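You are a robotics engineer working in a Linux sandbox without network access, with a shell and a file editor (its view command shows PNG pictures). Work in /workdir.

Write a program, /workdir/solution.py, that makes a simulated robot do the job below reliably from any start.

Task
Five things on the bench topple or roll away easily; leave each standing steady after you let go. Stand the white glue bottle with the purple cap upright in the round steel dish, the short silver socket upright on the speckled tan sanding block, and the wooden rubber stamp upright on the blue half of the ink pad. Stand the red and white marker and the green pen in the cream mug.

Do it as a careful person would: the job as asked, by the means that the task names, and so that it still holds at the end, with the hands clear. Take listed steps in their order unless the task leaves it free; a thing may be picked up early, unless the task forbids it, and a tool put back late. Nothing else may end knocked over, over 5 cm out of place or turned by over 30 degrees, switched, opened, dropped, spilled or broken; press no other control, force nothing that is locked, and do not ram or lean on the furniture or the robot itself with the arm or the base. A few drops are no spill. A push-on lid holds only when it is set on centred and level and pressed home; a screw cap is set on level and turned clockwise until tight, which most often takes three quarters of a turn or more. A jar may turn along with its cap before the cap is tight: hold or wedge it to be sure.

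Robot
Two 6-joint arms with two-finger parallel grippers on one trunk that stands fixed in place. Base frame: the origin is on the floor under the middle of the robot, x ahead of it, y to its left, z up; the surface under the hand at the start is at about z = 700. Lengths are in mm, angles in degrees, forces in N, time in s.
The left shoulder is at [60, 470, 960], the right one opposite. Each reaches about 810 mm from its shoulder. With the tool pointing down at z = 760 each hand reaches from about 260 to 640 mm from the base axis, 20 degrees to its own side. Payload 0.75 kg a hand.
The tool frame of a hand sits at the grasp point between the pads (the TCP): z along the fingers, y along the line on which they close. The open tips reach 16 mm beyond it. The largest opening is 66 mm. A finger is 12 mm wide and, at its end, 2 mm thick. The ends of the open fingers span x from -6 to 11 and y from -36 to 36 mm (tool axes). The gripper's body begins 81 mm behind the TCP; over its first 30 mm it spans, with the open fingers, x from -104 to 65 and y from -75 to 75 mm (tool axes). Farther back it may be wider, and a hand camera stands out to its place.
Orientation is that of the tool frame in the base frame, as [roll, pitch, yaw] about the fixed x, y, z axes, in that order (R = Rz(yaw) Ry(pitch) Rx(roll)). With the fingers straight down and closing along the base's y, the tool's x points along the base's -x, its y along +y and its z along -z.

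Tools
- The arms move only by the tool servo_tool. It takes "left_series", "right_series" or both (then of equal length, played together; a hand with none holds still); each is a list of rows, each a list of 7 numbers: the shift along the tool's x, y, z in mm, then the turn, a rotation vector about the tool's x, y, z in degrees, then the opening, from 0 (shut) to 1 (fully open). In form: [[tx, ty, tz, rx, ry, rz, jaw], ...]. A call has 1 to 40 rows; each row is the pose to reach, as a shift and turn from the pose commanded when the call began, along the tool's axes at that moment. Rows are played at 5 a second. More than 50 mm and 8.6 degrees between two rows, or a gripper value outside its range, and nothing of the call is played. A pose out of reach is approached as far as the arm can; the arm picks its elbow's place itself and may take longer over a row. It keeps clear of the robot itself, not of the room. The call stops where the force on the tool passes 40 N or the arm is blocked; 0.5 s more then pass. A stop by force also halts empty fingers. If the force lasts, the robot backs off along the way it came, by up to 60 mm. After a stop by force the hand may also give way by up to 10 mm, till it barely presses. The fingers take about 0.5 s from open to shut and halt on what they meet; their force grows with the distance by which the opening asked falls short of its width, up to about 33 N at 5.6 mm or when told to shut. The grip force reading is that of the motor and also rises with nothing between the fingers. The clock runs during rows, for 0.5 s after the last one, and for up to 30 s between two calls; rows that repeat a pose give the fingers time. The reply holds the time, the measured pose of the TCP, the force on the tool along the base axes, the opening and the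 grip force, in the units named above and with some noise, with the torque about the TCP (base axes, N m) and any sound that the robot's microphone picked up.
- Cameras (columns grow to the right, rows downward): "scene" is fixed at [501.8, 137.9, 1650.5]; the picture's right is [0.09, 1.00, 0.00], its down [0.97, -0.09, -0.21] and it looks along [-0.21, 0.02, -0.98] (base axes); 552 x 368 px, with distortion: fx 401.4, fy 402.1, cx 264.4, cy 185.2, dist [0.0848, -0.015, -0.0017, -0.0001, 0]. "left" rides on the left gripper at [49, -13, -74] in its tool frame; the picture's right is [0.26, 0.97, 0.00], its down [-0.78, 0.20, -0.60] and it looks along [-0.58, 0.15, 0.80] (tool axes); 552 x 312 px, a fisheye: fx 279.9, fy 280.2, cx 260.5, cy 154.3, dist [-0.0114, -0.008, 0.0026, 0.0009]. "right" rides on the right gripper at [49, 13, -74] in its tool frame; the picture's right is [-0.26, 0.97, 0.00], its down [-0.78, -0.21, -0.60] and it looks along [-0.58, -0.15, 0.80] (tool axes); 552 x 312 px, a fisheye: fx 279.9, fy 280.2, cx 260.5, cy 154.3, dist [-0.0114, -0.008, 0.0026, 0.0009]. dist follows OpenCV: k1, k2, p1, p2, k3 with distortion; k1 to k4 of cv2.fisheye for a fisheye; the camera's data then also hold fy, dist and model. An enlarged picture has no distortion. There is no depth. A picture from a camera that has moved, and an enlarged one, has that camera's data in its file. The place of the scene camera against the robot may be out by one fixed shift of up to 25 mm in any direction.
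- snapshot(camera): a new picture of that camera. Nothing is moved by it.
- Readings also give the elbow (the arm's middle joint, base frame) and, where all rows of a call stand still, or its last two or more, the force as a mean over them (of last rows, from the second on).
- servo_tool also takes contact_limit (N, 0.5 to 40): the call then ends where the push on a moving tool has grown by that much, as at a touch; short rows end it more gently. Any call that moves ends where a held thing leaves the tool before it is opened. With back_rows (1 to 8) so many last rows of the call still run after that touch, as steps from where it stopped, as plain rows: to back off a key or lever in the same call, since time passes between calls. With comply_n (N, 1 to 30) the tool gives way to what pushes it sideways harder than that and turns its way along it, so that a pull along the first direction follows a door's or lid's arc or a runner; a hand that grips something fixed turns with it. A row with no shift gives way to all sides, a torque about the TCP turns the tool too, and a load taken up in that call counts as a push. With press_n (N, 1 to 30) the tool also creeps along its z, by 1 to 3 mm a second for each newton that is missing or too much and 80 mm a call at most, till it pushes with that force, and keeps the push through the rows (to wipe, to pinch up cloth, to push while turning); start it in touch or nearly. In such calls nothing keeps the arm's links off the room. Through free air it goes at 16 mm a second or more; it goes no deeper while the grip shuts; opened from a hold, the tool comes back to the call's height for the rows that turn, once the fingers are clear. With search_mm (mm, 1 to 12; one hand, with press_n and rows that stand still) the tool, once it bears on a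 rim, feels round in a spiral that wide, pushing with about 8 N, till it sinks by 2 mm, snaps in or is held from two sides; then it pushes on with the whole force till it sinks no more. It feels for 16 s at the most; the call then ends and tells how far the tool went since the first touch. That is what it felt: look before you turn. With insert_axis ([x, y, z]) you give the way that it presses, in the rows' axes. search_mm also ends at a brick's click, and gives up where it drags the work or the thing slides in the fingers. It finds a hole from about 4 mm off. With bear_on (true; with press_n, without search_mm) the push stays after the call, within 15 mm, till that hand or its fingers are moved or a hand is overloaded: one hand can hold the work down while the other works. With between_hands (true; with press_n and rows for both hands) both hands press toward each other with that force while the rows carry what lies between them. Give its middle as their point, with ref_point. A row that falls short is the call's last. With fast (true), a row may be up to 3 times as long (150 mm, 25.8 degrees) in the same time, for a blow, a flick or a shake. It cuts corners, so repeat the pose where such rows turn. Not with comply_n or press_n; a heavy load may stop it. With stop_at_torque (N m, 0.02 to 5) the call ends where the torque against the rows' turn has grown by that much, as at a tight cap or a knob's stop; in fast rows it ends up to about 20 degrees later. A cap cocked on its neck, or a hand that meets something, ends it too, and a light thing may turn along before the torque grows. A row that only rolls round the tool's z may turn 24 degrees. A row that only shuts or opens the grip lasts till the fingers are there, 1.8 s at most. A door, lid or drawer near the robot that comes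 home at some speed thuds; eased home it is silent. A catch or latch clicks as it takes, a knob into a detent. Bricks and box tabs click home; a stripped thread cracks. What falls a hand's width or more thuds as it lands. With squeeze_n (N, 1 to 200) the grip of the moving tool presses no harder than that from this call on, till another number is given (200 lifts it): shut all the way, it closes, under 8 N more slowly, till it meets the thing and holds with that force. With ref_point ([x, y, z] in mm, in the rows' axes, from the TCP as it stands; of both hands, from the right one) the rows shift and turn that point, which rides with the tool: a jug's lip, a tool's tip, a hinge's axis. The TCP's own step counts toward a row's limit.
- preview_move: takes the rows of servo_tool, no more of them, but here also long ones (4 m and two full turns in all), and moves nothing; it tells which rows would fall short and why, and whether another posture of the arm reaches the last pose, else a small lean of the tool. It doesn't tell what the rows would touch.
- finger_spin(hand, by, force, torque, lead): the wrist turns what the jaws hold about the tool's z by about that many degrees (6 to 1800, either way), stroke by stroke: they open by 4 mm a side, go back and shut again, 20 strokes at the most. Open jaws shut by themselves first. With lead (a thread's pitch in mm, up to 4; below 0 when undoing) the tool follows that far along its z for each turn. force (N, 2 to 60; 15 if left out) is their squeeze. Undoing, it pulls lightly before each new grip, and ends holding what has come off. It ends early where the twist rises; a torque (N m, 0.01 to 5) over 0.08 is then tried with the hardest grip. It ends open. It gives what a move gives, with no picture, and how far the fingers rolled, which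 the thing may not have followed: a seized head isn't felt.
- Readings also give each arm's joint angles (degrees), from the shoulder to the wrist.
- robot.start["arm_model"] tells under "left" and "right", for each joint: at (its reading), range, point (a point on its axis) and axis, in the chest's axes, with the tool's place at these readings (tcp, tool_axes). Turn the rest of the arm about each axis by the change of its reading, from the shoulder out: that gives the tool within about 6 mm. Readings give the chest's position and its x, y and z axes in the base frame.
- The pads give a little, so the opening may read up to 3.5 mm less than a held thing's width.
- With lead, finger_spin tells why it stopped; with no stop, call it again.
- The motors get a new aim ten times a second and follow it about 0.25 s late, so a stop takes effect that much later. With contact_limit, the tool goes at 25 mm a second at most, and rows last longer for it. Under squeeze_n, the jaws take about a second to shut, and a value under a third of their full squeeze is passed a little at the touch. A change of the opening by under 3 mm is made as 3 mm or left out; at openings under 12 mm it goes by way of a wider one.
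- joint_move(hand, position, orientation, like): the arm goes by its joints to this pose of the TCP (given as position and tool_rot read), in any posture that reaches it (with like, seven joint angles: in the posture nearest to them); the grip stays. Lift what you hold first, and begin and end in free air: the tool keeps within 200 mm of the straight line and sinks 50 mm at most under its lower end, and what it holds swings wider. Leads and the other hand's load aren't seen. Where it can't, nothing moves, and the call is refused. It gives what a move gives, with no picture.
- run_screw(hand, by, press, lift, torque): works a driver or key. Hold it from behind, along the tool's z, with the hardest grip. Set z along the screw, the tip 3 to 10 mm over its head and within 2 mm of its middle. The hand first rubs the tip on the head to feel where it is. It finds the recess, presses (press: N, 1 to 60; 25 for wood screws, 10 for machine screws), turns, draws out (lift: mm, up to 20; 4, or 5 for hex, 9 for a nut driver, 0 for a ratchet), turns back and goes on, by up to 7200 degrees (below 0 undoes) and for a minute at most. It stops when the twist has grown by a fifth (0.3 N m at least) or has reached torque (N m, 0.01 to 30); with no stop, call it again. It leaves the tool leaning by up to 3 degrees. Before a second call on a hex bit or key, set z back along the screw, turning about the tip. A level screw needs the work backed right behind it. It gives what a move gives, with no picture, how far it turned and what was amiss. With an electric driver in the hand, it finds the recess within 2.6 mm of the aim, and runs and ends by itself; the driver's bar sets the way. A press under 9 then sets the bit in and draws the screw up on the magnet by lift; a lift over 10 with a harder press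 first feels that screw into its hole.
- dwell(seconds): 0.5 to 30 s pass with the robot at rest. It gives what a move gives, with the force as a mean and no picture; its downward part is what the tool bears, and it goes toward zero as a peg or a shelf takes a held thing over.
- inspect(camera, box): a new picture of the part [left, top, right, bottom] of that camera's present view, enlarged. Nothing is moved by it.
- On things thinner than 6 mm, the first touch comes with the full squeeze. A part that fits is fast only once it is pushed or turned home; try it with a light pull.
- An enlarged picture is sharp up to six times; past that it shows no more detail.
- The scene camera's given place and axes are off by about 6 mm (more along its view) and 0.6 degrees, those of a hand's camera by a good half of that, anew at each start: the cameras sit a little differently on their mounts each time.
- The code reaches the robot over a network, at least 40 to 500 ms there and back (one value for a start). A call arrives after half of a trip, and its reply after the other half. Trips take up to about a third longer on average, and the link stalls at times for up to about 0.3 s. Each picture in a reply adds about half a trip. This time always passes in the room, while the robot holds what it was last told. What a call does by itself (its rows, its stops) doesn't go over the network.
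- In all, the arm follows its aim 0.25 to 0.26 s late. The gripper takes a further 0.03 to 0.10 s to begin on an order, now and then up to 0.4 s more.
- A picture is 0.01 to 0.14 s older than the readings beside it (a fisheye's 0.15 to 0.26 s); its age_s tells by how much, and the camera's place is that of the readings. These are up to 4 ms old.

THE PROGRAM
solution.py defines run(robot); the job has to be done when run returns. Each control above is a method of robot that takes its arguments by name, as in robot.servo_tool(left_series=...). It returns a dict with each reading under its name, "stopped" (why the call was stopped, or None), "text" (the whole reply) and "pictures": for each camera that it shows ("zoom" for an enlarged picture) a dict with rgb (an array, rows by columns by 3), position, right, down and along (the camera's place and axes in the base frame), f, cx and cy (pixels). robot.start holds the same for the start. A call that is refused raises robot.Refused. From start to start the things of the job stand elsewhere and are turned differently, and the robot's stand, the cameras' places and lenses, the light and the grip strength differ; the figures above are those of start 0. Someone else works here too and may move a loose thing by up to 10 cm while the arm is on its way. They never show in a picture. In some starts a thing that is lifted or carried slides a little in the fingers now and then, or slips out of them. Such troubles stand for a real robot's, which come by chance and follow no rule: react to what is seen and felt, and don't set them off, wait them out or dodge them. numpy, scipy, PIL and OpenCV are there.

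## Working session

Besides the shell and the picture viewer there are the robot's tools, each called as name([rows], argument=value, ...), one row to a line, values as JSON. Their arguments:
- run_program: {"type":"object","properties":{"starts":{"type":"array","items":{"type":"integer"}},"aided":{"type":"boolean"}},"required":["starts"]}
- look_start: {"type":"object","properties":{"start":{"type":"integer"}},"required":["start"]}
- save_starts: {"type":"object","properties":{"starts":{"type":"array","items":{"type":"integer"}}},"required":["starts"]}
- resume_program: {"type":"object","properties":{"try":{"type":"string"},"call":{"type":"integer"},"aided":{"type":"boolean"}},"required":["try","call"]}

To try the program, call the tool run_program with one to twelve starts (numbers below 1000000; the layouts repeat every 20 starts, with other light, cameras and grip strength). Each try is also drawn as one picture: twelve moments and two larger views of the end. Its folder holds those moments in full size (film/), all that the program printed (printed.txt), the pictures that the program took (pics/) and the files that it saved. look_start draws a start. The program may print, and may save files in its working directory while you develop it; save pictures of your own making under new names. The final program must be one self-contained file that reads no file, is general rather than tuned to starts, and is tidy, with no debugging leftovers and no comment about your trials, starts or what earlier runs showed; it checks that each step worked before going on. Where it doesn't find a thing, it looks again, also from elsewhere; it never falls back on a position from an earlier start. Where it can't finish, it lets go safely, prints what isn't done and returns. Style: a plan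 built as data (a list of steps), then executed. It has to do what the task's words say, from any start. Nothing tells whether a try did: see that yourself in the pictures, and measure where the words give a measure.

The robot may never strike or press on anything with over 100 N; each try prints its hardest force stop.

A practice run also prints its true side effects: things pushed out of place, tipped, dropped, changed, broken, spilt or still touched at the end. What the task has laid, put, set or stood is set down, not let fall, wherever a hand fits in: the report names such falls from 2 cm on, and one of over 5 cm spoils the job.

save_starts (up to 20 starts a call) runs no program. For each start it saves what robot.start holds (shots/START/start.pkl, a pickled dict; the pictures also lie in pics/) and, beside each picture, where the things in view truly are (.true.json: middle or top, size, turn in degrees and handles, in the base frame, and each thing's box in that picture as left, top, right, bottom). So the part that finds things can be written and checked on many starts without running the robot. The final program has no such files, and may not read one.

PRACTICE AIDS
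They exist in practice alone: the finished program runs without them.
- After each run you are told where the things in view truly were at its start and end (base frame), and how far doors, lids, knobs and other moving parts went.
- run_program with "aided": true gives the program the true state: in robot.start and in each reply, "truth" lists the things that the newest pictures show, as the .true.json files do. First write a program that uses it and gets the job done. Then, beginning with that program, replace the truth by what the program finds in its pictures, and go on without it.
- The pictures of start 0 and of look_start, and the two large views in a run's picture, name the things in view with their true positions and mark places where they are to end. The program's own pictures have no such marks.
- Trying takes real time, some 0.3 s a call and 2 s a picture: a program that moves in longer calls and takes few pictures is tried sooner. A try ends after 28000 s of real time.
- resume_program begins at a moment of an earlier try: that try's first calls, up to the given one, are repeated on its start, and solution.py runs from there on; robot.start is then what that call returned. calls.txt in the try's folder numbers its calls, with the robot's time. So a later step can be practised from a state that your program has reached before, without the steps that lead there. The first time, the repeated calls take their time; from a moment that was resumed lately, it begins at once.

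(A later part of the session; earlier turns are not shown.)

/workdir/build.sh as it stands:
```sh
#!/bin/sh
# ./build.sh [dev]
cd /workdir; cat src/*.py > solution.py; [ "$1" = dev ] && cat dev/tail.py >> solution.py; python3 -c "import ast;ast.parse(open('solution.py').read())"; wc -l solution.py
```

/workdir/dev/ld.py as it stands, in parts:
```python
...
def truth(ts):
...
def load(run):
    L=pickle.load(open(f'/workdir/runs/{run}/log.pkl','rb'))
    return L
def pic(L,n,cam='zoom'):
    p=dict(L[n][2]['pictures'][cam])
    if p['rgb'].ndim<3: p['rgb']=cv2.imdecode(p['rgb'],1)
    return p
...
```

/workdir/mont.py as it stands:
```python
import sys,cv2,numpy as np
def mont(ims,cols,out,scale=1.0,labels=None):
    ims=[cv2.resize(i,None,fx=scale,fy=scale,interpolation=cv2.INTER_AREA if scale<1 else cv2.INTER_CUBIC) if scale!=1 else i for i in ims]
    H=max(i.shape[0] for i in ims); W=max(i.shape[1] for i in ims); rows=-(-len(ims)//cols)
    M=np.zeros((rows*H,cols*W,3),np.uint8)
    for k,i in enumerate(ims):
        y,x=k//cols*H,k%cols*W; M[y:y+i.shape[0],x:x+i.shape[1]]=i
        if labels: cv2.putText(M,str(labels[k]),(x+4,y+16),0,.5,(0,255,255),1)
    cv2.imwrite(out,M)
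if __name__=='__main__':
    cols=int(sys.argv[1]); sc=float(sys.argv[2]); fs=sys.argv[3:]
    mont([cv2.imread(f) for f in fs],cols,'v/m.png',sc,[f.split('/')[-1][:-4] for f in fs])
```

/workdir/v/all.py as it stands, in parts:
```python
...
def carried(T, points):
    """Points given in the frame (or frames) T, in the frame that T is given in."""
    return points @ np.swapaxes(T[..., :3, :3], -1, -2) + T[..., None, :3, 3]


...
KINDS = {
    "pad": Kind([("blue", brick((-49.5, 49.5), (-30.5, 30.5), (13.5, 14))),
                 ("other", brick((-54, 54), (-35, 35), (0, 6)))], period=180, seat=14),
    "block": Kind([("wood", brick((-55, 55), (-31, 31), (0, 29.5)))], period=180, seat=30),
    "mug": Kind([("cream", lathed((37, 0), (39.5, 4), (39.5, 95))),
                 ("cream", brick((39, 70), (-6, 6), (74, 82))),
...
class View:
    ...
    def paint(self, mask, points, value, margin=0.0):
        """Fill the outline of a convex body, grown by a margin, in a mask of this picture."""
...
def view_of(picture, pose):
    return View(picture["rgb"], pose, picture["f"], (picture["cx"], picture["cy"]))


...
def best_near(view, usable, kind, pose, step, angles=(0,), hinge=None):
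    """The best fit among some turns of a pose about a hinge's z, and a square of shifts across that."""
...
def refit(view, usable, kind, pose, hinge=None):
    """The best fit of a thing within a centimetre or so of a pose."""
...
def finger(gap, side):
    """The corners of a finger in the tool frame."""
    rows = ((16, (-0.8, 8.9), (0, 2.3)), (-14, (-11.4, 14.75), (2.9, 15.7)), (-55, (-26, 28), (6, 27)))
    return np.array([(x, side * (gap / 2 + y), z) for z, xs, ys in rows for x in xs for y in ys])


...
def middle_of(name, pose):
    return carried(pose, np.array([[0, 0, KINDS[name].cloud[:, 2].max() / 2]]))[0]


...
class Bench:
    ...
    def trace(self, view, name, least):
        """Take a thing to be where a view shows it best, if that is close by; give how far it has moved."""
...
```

View /workdir/v/m.png

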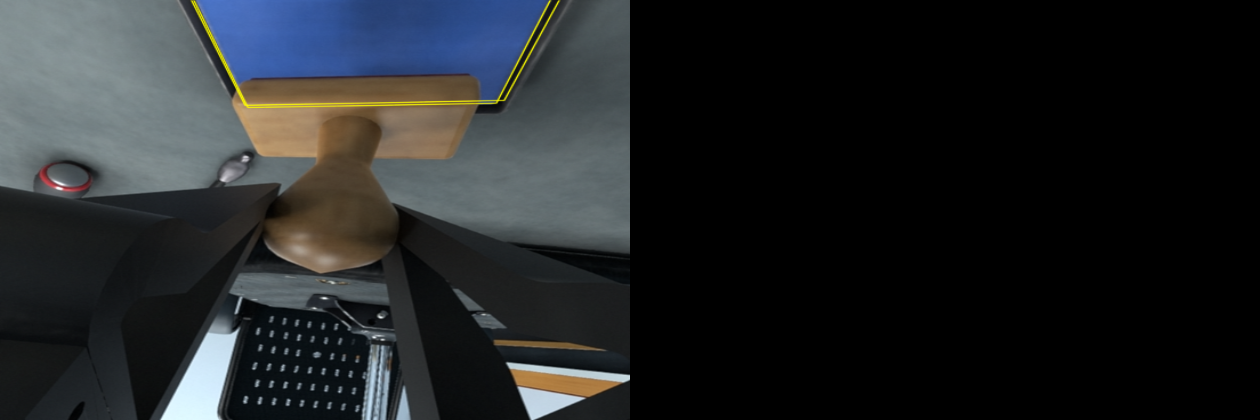

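```bash
cd /workdir; cat dev/ld.py; cat dev/tail.py; cat t31.py | head -40
```

```text
import pickle,glob,time,sys,os,numpy as np,cv2
sys.path.insert(0,'/workdir')
from mont import mont
np.set_printoptions(suppress=True,linewidth=200,precision=2)
exec(compile(''.join(open(f).read() for f in sorted(glob.glob('/workdir/src/*.py'))),'/workdir/v/all.py','exec'),globals())
open('/workdir/v/all.py','w').write(''.join(open(f).read() for f in sorted(glob.glob('/workdir/src/*.py'))))
NAMES={'glue bottle':'bottle','19 mm socket':'socket','rubber stamp':'stamp','marker pen':'marker','pen':'pen','mug':'mug','ink pad':'pad','sanding block':'block','screw dish':'dish'}
def truth(ts):
    D={}
    for t in ts:
        n=NAMES.get(t['name'])
        if not n or (n=='pad' and 'top' not in t): continue
        c=np.array(t.get('centre',t.get('top')),float); y=t['yaw']
        if n=='mug': c[:2]-=18.5*np.array([np.cos(np.radians(y)),np.sin(np.radians(y))])
        D[n]=(c,y,t.get('tilt',0))
    return D
def read_pose(o,h):
    T=shift(*o[h+'_position']); T[:3,:3]=Rotation.from_euler('xyz',o[h+'_tool_rot'],degrees=True).as_matrix(); return T
def draw(v,im,kind,pose,col=(0,255,255)):
    for c,pts in kind.parts:
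        h=cv2.convexHull((v.project(carried(pose,pts))*16).clip(-1e5,1e5).astype(np.int32)); cv2.polylines(im,[h],True,col,1,cv2.LINE_AA,4)
    for r,z in kind.rings:
        cv2.polylines(im,[(v.project(carried(pose,circle(r,z,40)))*16).clip(-1e5,1e5).astype(np.int32)],True,(0,0,255),1,cv2.LINE_AA,4)
def cropview(v,c,half,n=300):
    u=v.project(c); k=n/(2*half*v.f/v.depth(c))
    return View(cv2.warpAffine(v.rgb,np.c_[k*np.eye(2),n/2-k*u],(n,n),flags=cv2.INTER_CUBIC),v.pose,v.f*k,(v.centre-u)*k+n/2)
def shot(v,kind,pose,n=300,half=None):
    cl=carried(pose,kind.cloud); c=(cl.min(0)+cl.max(0))/2; u=v.project(cl); half=half or np.ptp(u,axis=0).max()*0.62*v.depth(c)/v.f
    w=cropview(v,v.pose[:3,3]+v.rays((u.min(0)+u.max(0))/2)*v.depth(c),half,n); im=w.rgb[:,:,::-1].copy(); draw(w,im,kind,pose); return im
def yaw_of(T): 
    a=T[:3,0] if T[2,2]>.9 else T[:3,2]
    return np.degrees(np.arctan2(a[1],a[0]))
def load(run):
    L=pickle.load(open(f'/workdir/runs/{run}/log.pkl','rb'))
    return L
def pic(L,n,cam='zoom'):
    p=dict(L[n][2]['pictures'][cam])
    if p['rgb'].ndim<3: p['rgb']=cv2.imdecode(p['rgb'],1)
    return p
def scene_at(L,n,eye=None):
    """stitched view of the run of scene inspects that ends at or before call n"""
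    while not (L[n][0]=='inspect' and L[n][1]['camera']=='scene'): n-=1
    ns=[]
    while L[n][0]=='inspect' and L[n][1]['camera']=='scene' and len(ns)<9: ns.append(n); n-=1
    return stitched([pic(L,k) for k in ns],camera_pose(L[0][2]['pictures']['scene']) if eye is None else eye)


# ---- dev only
import pickle as _pk, time as _tm
_T=[]; _run=run; _LOG=[]; _ST={'n':0}
def _f(a,n=1): return np.array2string(np.round(np.asarray(a,float),n),separator=' ',max_line_width=300,suppress_small=True,formatter={'float':lambda v:f'{v:.{n}f}'})
def _tr(*a): _T.append(f"[{_ST['n']}] "+' '.join(str(x) for x in a))
def _wrap(owner,name,fmt):
    f=getattr(owner,name) if not isinstance(owner,dict) else owner[name]
    def g(*a,**k):
        try: r=f(*a,**k)
        except Exception as e: _tr(name,'EXC',repr(e)[:150]); raise
        s=fmt(r,*a,**k)
        if s is not None: _tr(name,s)
        return r
    if isinstance(owner,dict): owner[name]=g
    else: setattr(owner,name,g)
def _tilt(T): return round(float(np.degrees(np.arccos(np.clip(-T[2,2],-1,1)))*(1 if T[2,0]<=0 else -1)))
_wrap(Arm,'follow',lambda r,a,path,pace,free=True: f"{a.side[0]} p{pace:.0f}{'' if free else ' touch'} at {_f(a.pose[:3,3],0)} miss {_f(twist(a.true_pose(path[-1],a.error),a.pose)[:3])} dq {_f(a.joints-path[-1],2)} h {_f(a.heading,0)} gap {a.gap} F {_f(_ST['last'][a.side+'_ft_force'],0)}")
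_wrap(Arm,'believe',lambda r,a,q,g,s,n: f"{r} {_f(twist(g,s))} sd {_f(np.sqrt(np.diag(n))[:3])} lens {_f((a.lens-a.mount)[:3,3])}")
_wrap(Arm,'look',lambda r,a,m: None if r else 'FAILED')
_wrap(Arm,'set_fingers',lambda r,a,o,p: f"{o} -> {a.gap}")
_wrap(Arm,'touch_down',lambda r,a,T,d: f"{r if r is None else round(r,1)} after {_f(twist(T,a.pose)[:3])}")
_wrap(Arm,'felt',lambda r,a: f"{_f(r)} z {a.pose[2,3]:.1f}")
_rf=refit
def refit(v,u,k,p,*a):
    r=_rf(v,u,k,p,*a); _ST['fit']=(r,p); return r
_wrap(Bench,'verdict',lambda r,b,v,n: f"{n} {'scene' if v.pose[2,3]>1500 else 'hand'} {r} "+(lambda x: f"score {x[0].score:.2f} shown {x[0].shown:.2f} d {_f(middle_of(n,x[0].pose)-middle_of(n,x[1]))}" if x else '')(_ST.pop('fit',None)))
_wrap(Bench,'spot',lambda r,b,v,u,n: f"{n} {r.score:.2f} {r.shown:.2f} {_f(middle_of(n,r.pose),0)} z{r.pose[2,2]:.2f}" if b.first_view else None)
_wrap(Bench,'survey',lambda r,b: ' '.join(f"{n}{_f(middle_of(n,p),0)}" for n,p in b.poses.items()))
_wrap(globals(),'plan_move',lambda r,b,n,w: f"{n}->{r[1]} {r[0].arm.side} cost {r[0].cost:.1f} tilt {_tilt(b.poses[n]@np.linalg.inv(r[0].hold))}>{_tilt(r[0].goal@np.linalg.inv(r[0].hold))} q {_f(r[0].arm.joints_for(b.poses[n]@np.linalg.inv(r[0].hold)),0)} {_f(r[0].arm.joints_for(r[0].goal@np.linalg.inv(r[0].hold)),0)}")
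_wl=Arm.watch_load
def _watch(a,v,t):
    h=a.hold; _wl(a,v,t)
    if h is not a.hold: _tr('HOLD',a.held,_f(middle_of(a.held,t@a.hold)-middle_of(a.held,t@h)),_f(twist(h,a.hold)[3:]))
Arm.watch_load=_watch
_wrap(Bench,'review',lambda r,b,p,but: None if r else 'MOVED')
_ARMS=[]
_wrap(Arm,'__init__',lambda r,a,*x: _ARMS.append(a))
_wrap(Arm,'look',lambda r,a,m: _LOG[-1][2].update(state=dict(held=a.held,hold=a.hold,pose=a.pose,lens=a.lens,gap=a.gap,side=a.side,poses=dict(_ST['bench'].poses))))
_wrap(Bench,'__init__',lambda r,b,*x: _ST.update(bench=b))
_wrap(Bench,'scale',lambda r,b,v: _LOG[0][2].update(eye=b.eye))
DROPS={}
_follow=Arm.follow; _play=Arm.play
def _play2(a,commands,openings):
    if a.held in DROPS and len(commands)>8 and np.linalg.norm((commands[-1]-commands[0])[:2,3])>60:
        k=int(len(commands)*DROPS.pop(a.held)); _tr('DROP',a.held,_f(middle_of(a.held,a.base(a.error)@commands[k]@a.hold),0))
        commands=commands[:k+5]; openings=list(openings[:k])+[60]*3+[0]*2; commands=commands+commands[-1:]*4; openings=(openings+[0]*9)[:len(commands)]
    _play(a,commands,openings)
Arm.play=_play2
class _Rec:
    def __init__(s,r): 
        s.r=r; s.start=dict(r.start); s.Refused=r.Refused
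        if len(s.start.get('pictures',{}))<3:
            s.start=dict(r.dwell(seconds=0.5)); s.start['pictures']={c:r.snapshot(camera=c)['pictures'][c] for c in('scene','left','right')}
        _LOG.append(('start',{},dict(s.start)))
    def __getattr__(s,n):
        f=getattr(s.r,n)
        def g(**k):
            _ST['n']+=1
            try: o=f(**k)
            except s.Refused as e: _LOG.append((n,k,{'refused':str(e)})); raise
            if 'left_position' in o: _ST['last']=o
            if o.get('truth'):
                for t in o['truth']:
                    if 'screw' in t['name'] and 'plate' in t['name']: continue
                    c=np.array(t.get('centre',t.get('top',[0,0,0])),float); key=(t['name'],'top' in t); old=_ST.get(key)
                    if old is not None and np.abs(old-c).max()>4 and not any(a.held and a.held[:4] in t['name'] for a in _ARMS): _tr('TRUTH',t['name'],_f(old,0),'->',_f(c,0),'tilt',t.get('tilt'))
                    if old is None or np.abs(old-c).max()>4: _ST[key]=c
            if o.get('stopped'): _tr('STOPPED',o['stopped'])
            _LOG.append((n,k,{**o,'pictures':{c:{**p,'rgb':cv2.imencode('.png',p['rgb'])[1]} for c,p in o.get('pictures',{}).items()}})); return o
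        return g
def run(robot):
    t=_tm.time()
    try: _run(_Rec(robot))
    finally:
        print('calls',_ST['n'],'time',_ST['last']['time'],'real',round(_tm.time()-t)); open('trace.txt','w').write('\n'.join(_T)+'\n'); _pk.dump(_LOG,open('log.pkl','wb'))
import re,sys,glob,collections,numpy as np
D=collections.defaultdict(list)
for f in sorted(sum((glob.glob(f'runs/{p}/trace.txt') for p in sys.argv[1:]),[])):
    for l in open(f):
        m=re.match(r'\[(\d+)\] verdict (\w+) (hand|scene) (\w+) score (\S+) shown (\S+) d \[(.*)\]',l)
        if m:
            d=np.linalg.norm(np.array(m[7].split(),float)); D[m[2],m[3]].append((m[4],float(m[5]),float(m[6]),d,f.split('/')[1][-7:]+':'+m[1]))
for k,v in sorted(D.items()):
    t=[x for x in v if x[0]=='True']
    print(k,len(v),'True',len(t),'minscore',min([x[1] for x in t if x[2]>.7],default=0),'None',sum(x[0]=='None' for x in v),'False:',[(x[1],x[2],round(x[3]),x[4]) for x in v if x[0]=='False'][:12])
```

```bash
cd /workdir; cat src/e_arm.py
```

```text
# --------------------------------------------------------------------------------------- arm

FULL_GAP = 66.0
FULL_SQUEEZE, LIGHT_SQUEEZE = 200, 10
DOWN = turn(y=180)
FINGERTIP = np.array([4.0, 0.0, 16.0])
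# joint angle minus its command: a sag and a friction, each a constant plus a share of the torque
SAG = np.array([[0, 0.085, -0.355, 0, 0, 0], [0, 0.157, 0.196, 0.3, 0.3, 0]])
FRICTION = np.array([[0.16, 0.486, 0.2, 0.2, 0.27, 0.19], [0, 0.087, 0.07, 0, 0, 0]])
SOFTNESS = np.array([0.25, 0.36, 0.21])    # of the first three joints, in degrees per N m
STRETCHED = 68.0    # below this elbow angle, shoulder and elbow friction together read as nearly 40 N
TOUCH = 3.8         # a torque (N m) against the shoulder that is more than its friction
LEAST_STEP = np.array([0.04, 0.04, 0.05, 0.15, 0.15, 0.3])
# what sets the true hand off from its reading: the map's shift and turn, joint offsets, joint flex
ERROR_SIZE = np.array([15, 15, 6, 0.6, 0.6, 0.6, 0.8, 0.8, 0.8, 2.5, 2.5, 2.5, 0, 0.12, 0.15, 0.5, 0.5, 0])
ERROR_DRIFT = np.repeat([0.4, 0, 0.02, 0.05, 0, 0], 3)     # how these change for each 8 degrees of joint travel


def finger(gap, side):
    """The corners of a finger in the tool frame."""
    rows = ((16, (-0.8, 8.9), (0, 2.3)), (-14, (-11.4, 14.75), (2.9, 15.7)), (-55, (-26, 28), (6, 27)))
    return np.array([(x, side * (gap / 2 + y), z) for z, xs, ys in rows for x in xs for y in ys])


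def hand_balls(gap):
    """Balls (x, y, z, radius) that fill the hand, the fingers first."""
    fingers = [(x, side * (gap / 2 + y), z, radius) for side in (-1, 1) for x, y, z, radius in (
        (4, 2, 11, 5.5), (3, 4, 2, 8), (2, 8, -11, 12), (1, 12, -27, 16), (-10, 15, -48, 17), (12, 15, -48, 17))]
    body = [(0, y, -90, 24) for y in (-54, -27, 0, 27, 54)]
    body += [(0, side * (gap / 2 + 10), -68, 23) for side in (-1, 1)]
    body += [(-9, 0, -118, 38), (-50, 0, -127, 20), (-87, -8, -118, 32), (-87, 8, -118, 32), (48, 0, -88, 23),
             (0, 0, -160, 36), (0, 0, -200, 45)]
    return np.array(fingers + body, float)


class Arm:
    """One arm: where its hand truly is, and how to bring it to a pose in spite of its soft joints."""

    def __init__(self, robot, side):
        self.robot, self.side = robot, side
        self.sign = 1 if side == "left" else -1
        self.shoulder = np.array([60.0, 470.0 * self.sign, 960.0])
        self.rest = shift(45, 280 * self.sign, 1080) @ turn(z=-95 * self.sign) @ DOWN
        self.error, self.doubt = np.zeros(18), np.diag(ERROR_SIZE ** 2)
        self.heading, self.trim = np.zeros(6), np.zeros((3, 6))
        self.held, self.hold, self.may_swing = None, None, False
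        self.opening, self.squeeze = FULL_GAP, FULL_SQUEEZE
        self.note(robot.start)
        self.commanded = self.reading
        self.mount = np.linalg.inv(self.reading) @ camera_pose(robot.start["pictures"][side])
        self.lens, self.finger_views, self.last_seen = self.mount, [], None

    def note(self, reply):
        self.reading = shift(*reply[f"{self.side}_position"])
        self.reading[:3, :3] = Rotation.from_euler("xyz", reply[f"{self.side}_tool_rot"], degrees=True).as_matrix()
        self.gap = reply[f"{self.side}_finger_gap"]
        self.force = reply.get(f"{self.side}_mean force", reply[f"{self.side}_ft_force"])

    @property
    def joints(self):
        return inverse(self.shoulder, self.reading)

    @property
    def pose(self):
        return self.true_pose(self.joints, self.error)

    def torque(self, q):
        return gravity(self.shoulder, q, KINDS[self.held].load if self.held else 0.0)

    @staticmethod
    def base(error):
        """The robot's base frame in the frame of the map."""
        pivot = shift(400, 0, BENCH)
        return nudged(pivot, error[:6]) @ np.linalg.inv(pivot)

    def true_pose(self, q, error):
        return self.base(error) @ forward(self.shoulder, q + error[6:12] + error[12:] * self.torque(q))[0]

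    def joints_for(self, T):
        q = inverse(self.shoulder, np.linalg.inv(self.base(self.error)) @ T) - self.error[6:12]
        return q - self.error[12:] * self.torque(q)

    def balls(self, q, gap):
        """Centres and radii of balls that fill the hand and the forearm at these joint angles."""
        hand = hand_balls(gap)
        points = carried(self.base(self.error), forward(self.shoulder, q)[1])
        share = np.linspace(0, 0.8, 5)[:, None]
        forearm = points[..., 2:3, :] * (1 - share) + points[..., 3:4, :] * share
        centres = np.concatenate([carried(self.true_pose(q, self.error), hand[:, :3]), forearm], -2)
        return centres, np.r_[hand[:, 3], np.full(5, 45.0)]

    def cover(self, view):
        """Close the pixels of the scene camera's view that this arm and its load may hide."""
        centres, radii = self.balls(self.joints, self.gap)
        margin = 30.0 if self.last_seen is None else 8.0
        for pixel, size in zip(view.project(centres), (radii + margin) * view.f / view.depth(centres)):
            cv2.circle(view.open, pixel.round().astype(int), int(size), 0, -1)
        view.paint(view.open, np.vstack([self.shoulder, centres[-5:]]), 0, 55 + margin)
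        self.cover_load(view, self.pose)

    def cover_load(self, view, tool):
        if self.held:
            for _, points in KINDS[self.held].parts:
                view.paint(view.open, carried(tool @ self.hold, points), 0, 5.0)

    # ---- seeing

    def look(self, bench_map):
        """The view of the hand's camera, put in its true place by the bench's grain; None if that fails."""
        picture = self.robot.inspect(camera=self.side, box=[80, 0, 440, 240])["pictures"]["zoom"]
        self.reading = camera_pose(picture) @ np.linalg.inv(self.mount)
        if not self.held and len(self.finger_views) < 3:
            self.finger_views.append((picture, self.gap))
            self.place_lens()
        q, tool = self.joints, self.pose
        if self.last_seen is not None:
            self.doubt += np.diag(ERROR_DRIFT ** 2) * (0.5 + np.abs(q - self.last_seen).sum() / 8)
        view = view_of(picture, tool @ self.lens)
        for side in (-1, 1):
            view.paint(view.open, carried(tool, finger(self.gap, side)), 0, 2.0)
        if self.held and not KINDS[self.held].rings:
            self.watch_load(view, tool)
        self.cover_load(view, tool)
        guess = view.pose
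        for reach in (70,) if self.last_seen is None else (25, 60):
            noise = bench_map.register(view, view.open, reach)
            if noise is not None and self.believe(q, guess, view.pose, noise):
                view.pose = self.pose @ self.lens
                return view
            view.pose = guess
        return None

    def watch_load(self, view, tool):
        """Follow the held thing if it has slid down or, taken lying, has swung between the fingers."""
        kind, pose = KINDS[self.held], tool @ self.hold
        hinge = tool @ shift(*FINGERTIP - 5 * UP) @ turn(x=90)
        fit = best_near(view, view.open, kind, pose, 1.0, hinge=hinge)
        if self.may_swing:
            other = best_near(view, view.open, kind, pose, 2.0, range(-84, 85, 6), hinge)
            moved = (other.score > max(fit.score + 0.18, 0.7)
                     and colour_under(view, kind, other.pose) > 0.9 * colour_under(view, kind, fit.pose))
        else:
            other = best_of(best_near(view, view.open, kind, shift(z=-drop) @ pose, 0.6, hinge=hinge)
                            for drop in range(4, 24, 3))
            moved = other.score > max(fit.score + 0.06, 0.55)
        if moved:
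            self.hold = np.linalg.inv(tool) @ other.pose

    def believe(self, q, guess, seen, noise):
        """Take in where the camera was seen to be, unless that is too far from the guess."""
        slope = np.array([twist(guess, self.true_pose(q, self.error + step) @ self.lens)
                          for step in 0.01 * np.eye(18)]).T / 0.01
        surprise = twist(guess, seen)
        spread = slope @ self.doubt @ slope.T + noise + np.diag([0.3] * 3 + [0.05] * 3) ** 2
        if surprise @ np.linalg.solve(spread, surprise) > 150:
            return False
        gain = self.doubt @ slope.T @ np.linalg.inv(spread)
        self.error = self.error + gain @ surprise
        self.doubt = self.doubt - gain @ slope @ self.doubt
        self.last_seen = q
        return True

    def place_lens(self):
        """Find how the camera sits on its mount from the outlines of the dark fingertips."""
        outlines = []
        for picture, gap in self.finger_views:
            points, outward = [], []
            for side in (-1, 1):
                corners = finger(gap, side)
                for a, b, count in ((7, 3, 8), (2, 0, 5), (0, 4, 8)):
                    points.append(np.linspace(corners[a], corners[b], count + 2)[1:-1])
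                    x, y = np.diff(view_of(picture, self.mount).project(corners[[a, b]]), axis=0)[0]
                    outward += [side * np.array([-y, x]) / np.hypot(x, y)] * count
            level = blur(np.log(picture["rgb"].max(2) + np.float32(30)), 0.8)
            outlines.append((view_of(picture, self.mount), level, np.vstack(points), np.array(outward)))
        best = np.zeros(3)
        for step, count, across in ((1.0, 10, 4.0), (0.4, 4, 2.5), (0.15, 4, 1.5)):
            shifts = best + grid(*[step * np.arange(-count, count + 1)] * 3)
            score = -1e-4 * (shifts ** 2).sum(1)
            for view, level, points, outward in outlines:
                pixels = view.project(points - shifts[:, None])
                outside, inside = (cv2.remap(level, np.float32(pixels + way * across * outward), None,
                                             cv2.INTER_LINEAR) for way in (1, -1))
                score += np.tanh((outside - inside) / 0.5).mean(1)
            best = shifts[score.argmax()]
        self.lens = shift(*best) @ self.mount

    # ---- moving

    def command_for(self, q, heading):
        """The pose to command so that the joints, each going its way or slack, stop at q."""
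        torque = self.torque(q)
        lag = (SAG[0] + SAG[1] * torque - heading * (FRICTION[0] + FRICTION[1] * np.abs(torque))
               + self.trim[heading.astype(int), range(6)])
        return forward(self.shoulder, q - lag)[0]

    def felt(self):
        """The torques (N m) from outside on the first three joints, friction included, as the force reads."""
        _, points, axes = forward(self.shoulder, self.joints)
        return np.cross(axes[:3], points[3] - points[:3]) @ self.force / 1000

    def command_after_stop(self):
        """The pose that the motors pull toward, told by the force that they read."""
        q = self.joints
        give = np.r_[SOFTNESS * self.felt() - (0, 0.25, 0.1), 0, 0, 0]
        return forward(self.shoulder, q - SAG[0] - SAG[1] * gravity(self.shoulder, q, 0.0) - give)[0]

    def play(self, commands, openings):
        """Send tool poses and finger gaps as rows; a stop or a lost load is a setback."""
        for first in range(0, len(commands), 40):
            moves = np.linalg.inv(self.commanded) @ np.array(commands[first:first + 40])
            rows = np.c_[moves[:, :3, 3], Rotation.from_matrix(moves[:, :3, :3]).as_rotvec(degrees=True),
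                         np.clip(openings[first:first + 40], 0, FULL_GAP) / FULL_GAP]
            reply = self.robot.servo_tool(**{f"{self.side}_series": rows.tolist()}, squeeze_n=self.squeeze)
            self.note(reply)
            trouble = reply["stopped"] or next((key for key in reply if "out of reach" in key), None)
            self.commanded = self.command_after_stop() if trouble else self.commanded @ moves[-1]
            if self.held and self.gap < 0.5 * KINDS[self.held].width:
                trouble, self.held = f"the {self.held} slipped out of the fingers", None
            if trouble and (self.held or "left the tool" not in trouble):
                raise Setback(trouble.split(";")[0])

    def stairs(self, start, end):
        """Commands that move shoulder and elbow by turns, the lifting one first, with the other slack."""
        first, second = (1, 2) if self.heading[1] < 0 else (2, 1)
        stops = np.linspace(start, end, int(abs(end[1] - start[1]) / 1.2) + 2)
        for before, after in zip(stops, stops[1:]):
            for q, slack in ((np.where(np.arange(6) == second, before, after), second), (after, first)):
                yield from [self.command_for(q, self.heading * (np.arange(6) != slack))] * 2

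    def follow(self, path, pace, free=True):
        """Go along joint angles, by at most pace mm a row. A move through free air teaches the friction."""
        q = self.joints
        path = np.vstack([q, path])
        steps = np.maximum(np.linalg.norm(np.diff(forward(self.shoulder, path)[0][:, :3, 3], axis=0), axis=1),
                           np.abs(np.diff(path, axis=0)).sum(1) * 3.5)
        gone = np.r_[0, np.cumsum(steps)]
        phase = np.linspace(0, 1, int(1.6 * gone[-1] / pace) + 3)[1:]
        marks = gone[-1] * (phase - 0.6 * np.sin(2 * np.pi * phase) / (2 * np.pi))
        commands = [self.commanded]
        for aim in np.array([np.interp(marks, gone, angles) for angles in path.T]).T:
            moves = np.abs(aim - q) > LEAST_STEP
            self.heading = np.where(moves, np.sign(aim - q), self.heading)
            by_turns = aim[2] < STRETCHED and self.heading[1] * self.heading[2] < 0
            for command in self.stairs(q, aim) if by_turns else [self.command_for(aim, self.heading)]:
                commands += list(line(commands[-1], command, 45.0, 8.0)[1:])
            q = np.where(moves, aim, q)
        commands = commands[1:] + commands[-1:] * 2
        self.play(commands, [self.opening] * len(commands))
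        if free:
            miss = np.clip(self.joints - path[-1], -0.6, 0.6)
            self.trim += 0.35 * miss
            self.trim[self.heading.astype(int), range(6)] += 0.45 * miss
            self.trim = self.trim.clip(-1.2, 1.2)

    def glide(self, T, pace=12.0, free=True):
        """Go straight to a pose."""
        path = self.joints_for(line(self.pose, T))
        if joint_room(path).min() < -5:
            raise Setback("a pose is out of the arm's reach")
        self.follow(path[1:], pace, free)

    def settle(self, T, tolerance):
        """Go straight to a pose, and make good what the joints' friction leaves over."""
        for _ in range(4):
            self.glide(T)
            miss = np.linalg.norm(twist(self.pose, T)[:3])
            if miss > 12:
                raise Setback("something is in the hand's way")
            if miss < tolerance:
                return

    def touch_down(self, T, depth):
        """Lower the hand by the shoulder, in small steps, till it stalls on a surface, and ease off.
        Give its height over a pose, or None if it met nothing down to some depth under that."""
        start, q = self.pose, self.joints
        _, points, axes = forward(self.shoulder, q)
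        way = np.cross(axes[1], points[3] - points[1])
        weight = (self.torque(q) - gravity(self.shoulder, q, 0.0))[1]
        heights, met = [start[2, 3] - T[2, 3]] * 2, False
        for drop in np.arange(3, heights[0] + depth + 20, 3):
            aim = self.joints_for(shift(*-drop * way / way[2]) @ start)
            aim[2] = q[2]
            self.heading = np.sign(aim - q) * (np.abs(aim - q) > LEAST_STEP)
            self.play([self.command_for(aim, self.heading)] * 3, [self.opening] * 3)
            heights.append(self.pose[2, 3] - T[2, 3])
            met = heights[-3] - heights[-1] < 3.5 and weight - self.felt()[1] > TOUCH
            if met or heights[-1] < -depth:
                break
        self.heading = np.zeros(6)
        self.play([self.command_for(self.joints, self.heading)] * 2, [self.opening] * 2)
        return heights[-1] if met else None

    def set_fingers(self, opening, pace):
        """Bring the fingers to a gap, by pace mm a row; at 0 they squeeze what they meet."""
        openings = list(spaced(self.gap, opening, pace)[1:]) + [opening] * 3
        self.opening = opening
        self.play([self.commanded] * len(openings), openings)

    def go_to_rest(self):
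        """Go to the resting pose by the robot's own joint move, which also renews the commanded pose."""
        angles = Rotation.from_matrix(self.rest[:3, :3]).as_euler("xyz", degrees=True)
        self.note(self.robot.joint_move(hand=self.side, position=self.rest[:3, 3].tolist(),
                                        orientation=angles.tolist()))
        self.commanded, self.heading, self.trim = self.rest, np.zeros(6), self.trim.clip(-0.2, 0.2)
```

```bash
cd /workdir; python3 t31.py '020*' '021*' '011*' | cut -c1-420; cat > t66.py <<'E'
exec(open('dev/ld.py').read())
import re
for f in sorted(sum((glob.glob(f'runs/{p}/trace.txt') for p in sys.argv[1:]),[])):
    run=f.split('/')[1]; L=None
    for l in open(f):
        m=re.match(r'\[(\d+)\] verdict (\w+) hand (\w+) score (\S+) shown (\S+) d \[(.*)\]',l)
        if not m: continue
        d=np.linalg.norm(np.array(m[6].split(),float))
        if d<6 or KINDS[m[2]].rings or float(m[4])<0.2: continue
        L=L or load(run); n=int(m[1]); st=L[n][2].get('state'); name=m[2]
        if not st or name not in st['poses']: continue
        v=view_of(pic(L,n),st['pose']@st['lens']); tool=st['pose']
        for side in(-1,1): v.paint(v.open,carried(tool,finger(st['gap'],side)),0,2.0)
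        if st['held']:
            for _,p in KINDS[st['held']].parts: v.paint(v.open,carried(tool@st['hold'],p),0,5.0)
        pose=st['poses'][name]; fit=refit(v,v.open,KINDS[name],pose); stay=best_near(v,v.open,KINDS[name],pose,1.0)
        T=truth(L[n][2].get('truth',[])).get(name)
        print(run,n,name,m[3],'d',round(d),'fit %.2f/%.2f stay %.2f/%.2f'%(fit.score,fit.shown,stay.score,stay.shown),'truth-off',None if T is None else round(float(np.linalg.norm((T[0]-middle_of(name,pose))[:2]))))
E
python3 t66.py '020*' '021*'
```

```text
('block', 'hand') 59 True 59 minscore 0.76 None 0 False: []
('block', 'scene') 447 True 229 minscore 0.7 None 211 False: [(0.35, 0.19, 18, 'start20:244'), (0.01, 0.38, 16, 'start37:167'), (0.81, 0.51, 13, 'start45:174'), (0.45, 0.33, 15, 'start46:137'), (0.01, 0.2, 5, 'start51:185'), (0.21, 0.14, 13, 'start56:275'), (0.23, 0.13, 16, 'start57:199')]
('bottle', 'hand') 136 True 136 minscore 0.62 None 0 False: []
('bottle', 'scene') 377 True 109 minscore 0.71 None 267 False: [(0.05, 0.61, 23, 'start39:177')]
('dish', 'hand') 90 True 72 minscore 0 None 18 False: []
('dish', 'scene') 464 True 291 minscore 0.77 None 170 False: [(0.2, 0.18, 12, 'start47:293'), (0.18, 0.18, 12, 'start56:167'), (0.26, 0.2, 13, 'start61:133')]
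('marker', 'hand') 120 True 117 minscore 0.66 None 0 False: [(0.0, 1.0, 6, 'start36:168'), (0.24, 1.0, 20, 'start57:158'), (0.09, 1.0, 21, 'start60:175')]
('marker', 'scene') 298 True 83 minscore 0.56 None 211 False: [(0.0, 0.62, 0, 'start36:169'), (0.55, 0.46, 12, 'start50:30'), (0.1, 0.63, 17, 'start57:159'), (0.0, 0.83, 0, 'start60:176')]
('mug', 'hand') 185 True 136 minscore 0 None 40 False: [(0.05, 0.11, 7, 'start42:235'), (0.35, 0.3, 23, 'start43:265'), (0.21, 0.15, 12, 'start47:286'), (0.29, 0.25, 16, 'start49:250'), (0.3, 0.29, 17, 'start49:263'), (0.31, 0.28, 16, 'start49:267'), (0.35, 0.28, 18, 'start58:238'), (0.31, 0.28, 22, 'start58:242'), (0.2, 0.12, 12, 'start59:244')]
('mug', 'scene') 49 True 46 minscore 0.77 None 3 False: []
('pad', 'hand') 61 True 60 minscore 0 None 0 False: [(0.9, 0.53, 14, 'start55:126')]
('pad', 'scene') 436 True 136 minscore 0.79 None 291 False: [(0.0, 0.13, 7, 'start20:265'), (0.2, 0.11, 17, 'start36:70'), (0.36, 0.19, 18, 'start41:117'), (0.05, 0.11, 8, 'start50:64'), (0.03, 0.09, 8, 'start50:122'), (0.15, 0.09, 19, 'start51:171'), (0.37, 0.23, 14, 'start53:248'), (0.0, 0.09, 17, 'start55:127'), (0.08, 0.19, 11, 'start63:246')]
('pen', 'hand') 134 True 130 minscore 0.58 None 2 False: [(0.05, 0.57, 20, 'start46:280'), (0.1, 0.99, 20, 'start49:213')]
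('pen', 'scene') 392 True 114 minscore 0.59 None 276 False: [(0.12, 0.38, 10, 'start42:129'), (0.0, 0.9, 10, 'start46:281')]
('socket', 'hand') 117 True 104 minscore 0.51 None 12 False: [(0.1, 1.0, 7, 'start20:72')]
('socket', 'scene') 404 True 149 minscore 0.51 None 253 False: [(0.21, 0.47, 14, 'start55:235'), (0.21, 0.44, 14, 'start61:190')]
('stamp', 'hand') 128 True 128 minscore 0.82 None 0 False: []
('stamp', 'scene') 380 True 99 minscore 0.57 None 281 False: []
020_start46 320 mug None d 8 fit 0.24/0.17 stay 0.21/0.18 truth-off 8
020_start46 324 mug None d 8 fit 0.24/0.17 stay 0.22/0.19 truth-off 8
020_start47 286 mug False d 12 fit 0.21/0.11 stay 0.19/0.10 truth-off 6
020_start47 355 mug None d 7 fit 0.27/0.20 stay 0.27/0.22 truth-off 5
020_start47 358 mug None d 8 fit 0.23/0.12 stay 0.21/0.15 truth-off 5
020_start49 250 mug False d 16 fit 0.29/0.25 stay 0.25/0.16 truth-off 6
020_start49 263 mug False d 17 fit 0.30/0.29 stay 0.23/0.14 truth-off 6
020_start49 267 mug False d 16 fit 0.31/0.28 stay 0.22/0.13 truth-off 6
020_start50 241 mug None d 8 fit 0.45/0.35 stay 0.40/0.31 truth-off 13
020_start50 244 mug None d 7 fit 0.28/0.28 stay 0.27/0.19 truth-off 13
020_start54 240 mug None d 8 fit 0.25/0.13 stay 0.22/0.14 truth-off 12
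020_start54 244 mug None d 8 fit 0.24/0.14 stay 0.19/0.12 truth-off 12
021_start55 126 pad False d 14 fit 0.90/0.53 stay 0.32/0.25 truth-off 2
021_start57 158 marker False d 20 fit 0.24/1.00 stay -0.01/1.00 truth-off 55
021_start58 238 mug False d 18 fit 0.41/0.31 stay 0.31/0.21 truth-off 15
021_start58 242 mug False d 22 fit 0.43/0.32 stay 0.30/0.19 truth-off 15
021_start59 131 pad True d 9 fit 0.88/0.63 stay 0.55/0.35 truth-off 5
021_start59 244 mug False d 12 fit 0.20/0.12 stay 0.13/0.07 truth-off 4
021_start61 15 bottle True d 6 fit 0.77/1.00 stay 0.72/1.00 truth-off 16
021_start61 226 pen None d 16 fit 0.32/0.47 stay 0.13/1.00 truth-off 40
021_start62 242 mug None d 8 fit 0.24/0.22 stay 0.17/0.22 truth-off 22
021_start64 280 mug None d 9 fit 0.30/0.18 stay 0.23/0.14 truth-off 5
```

```bash
cd /workdir; ./build.sh dev; cp -r src v/src_021
```

```text
1789 solution.py
```

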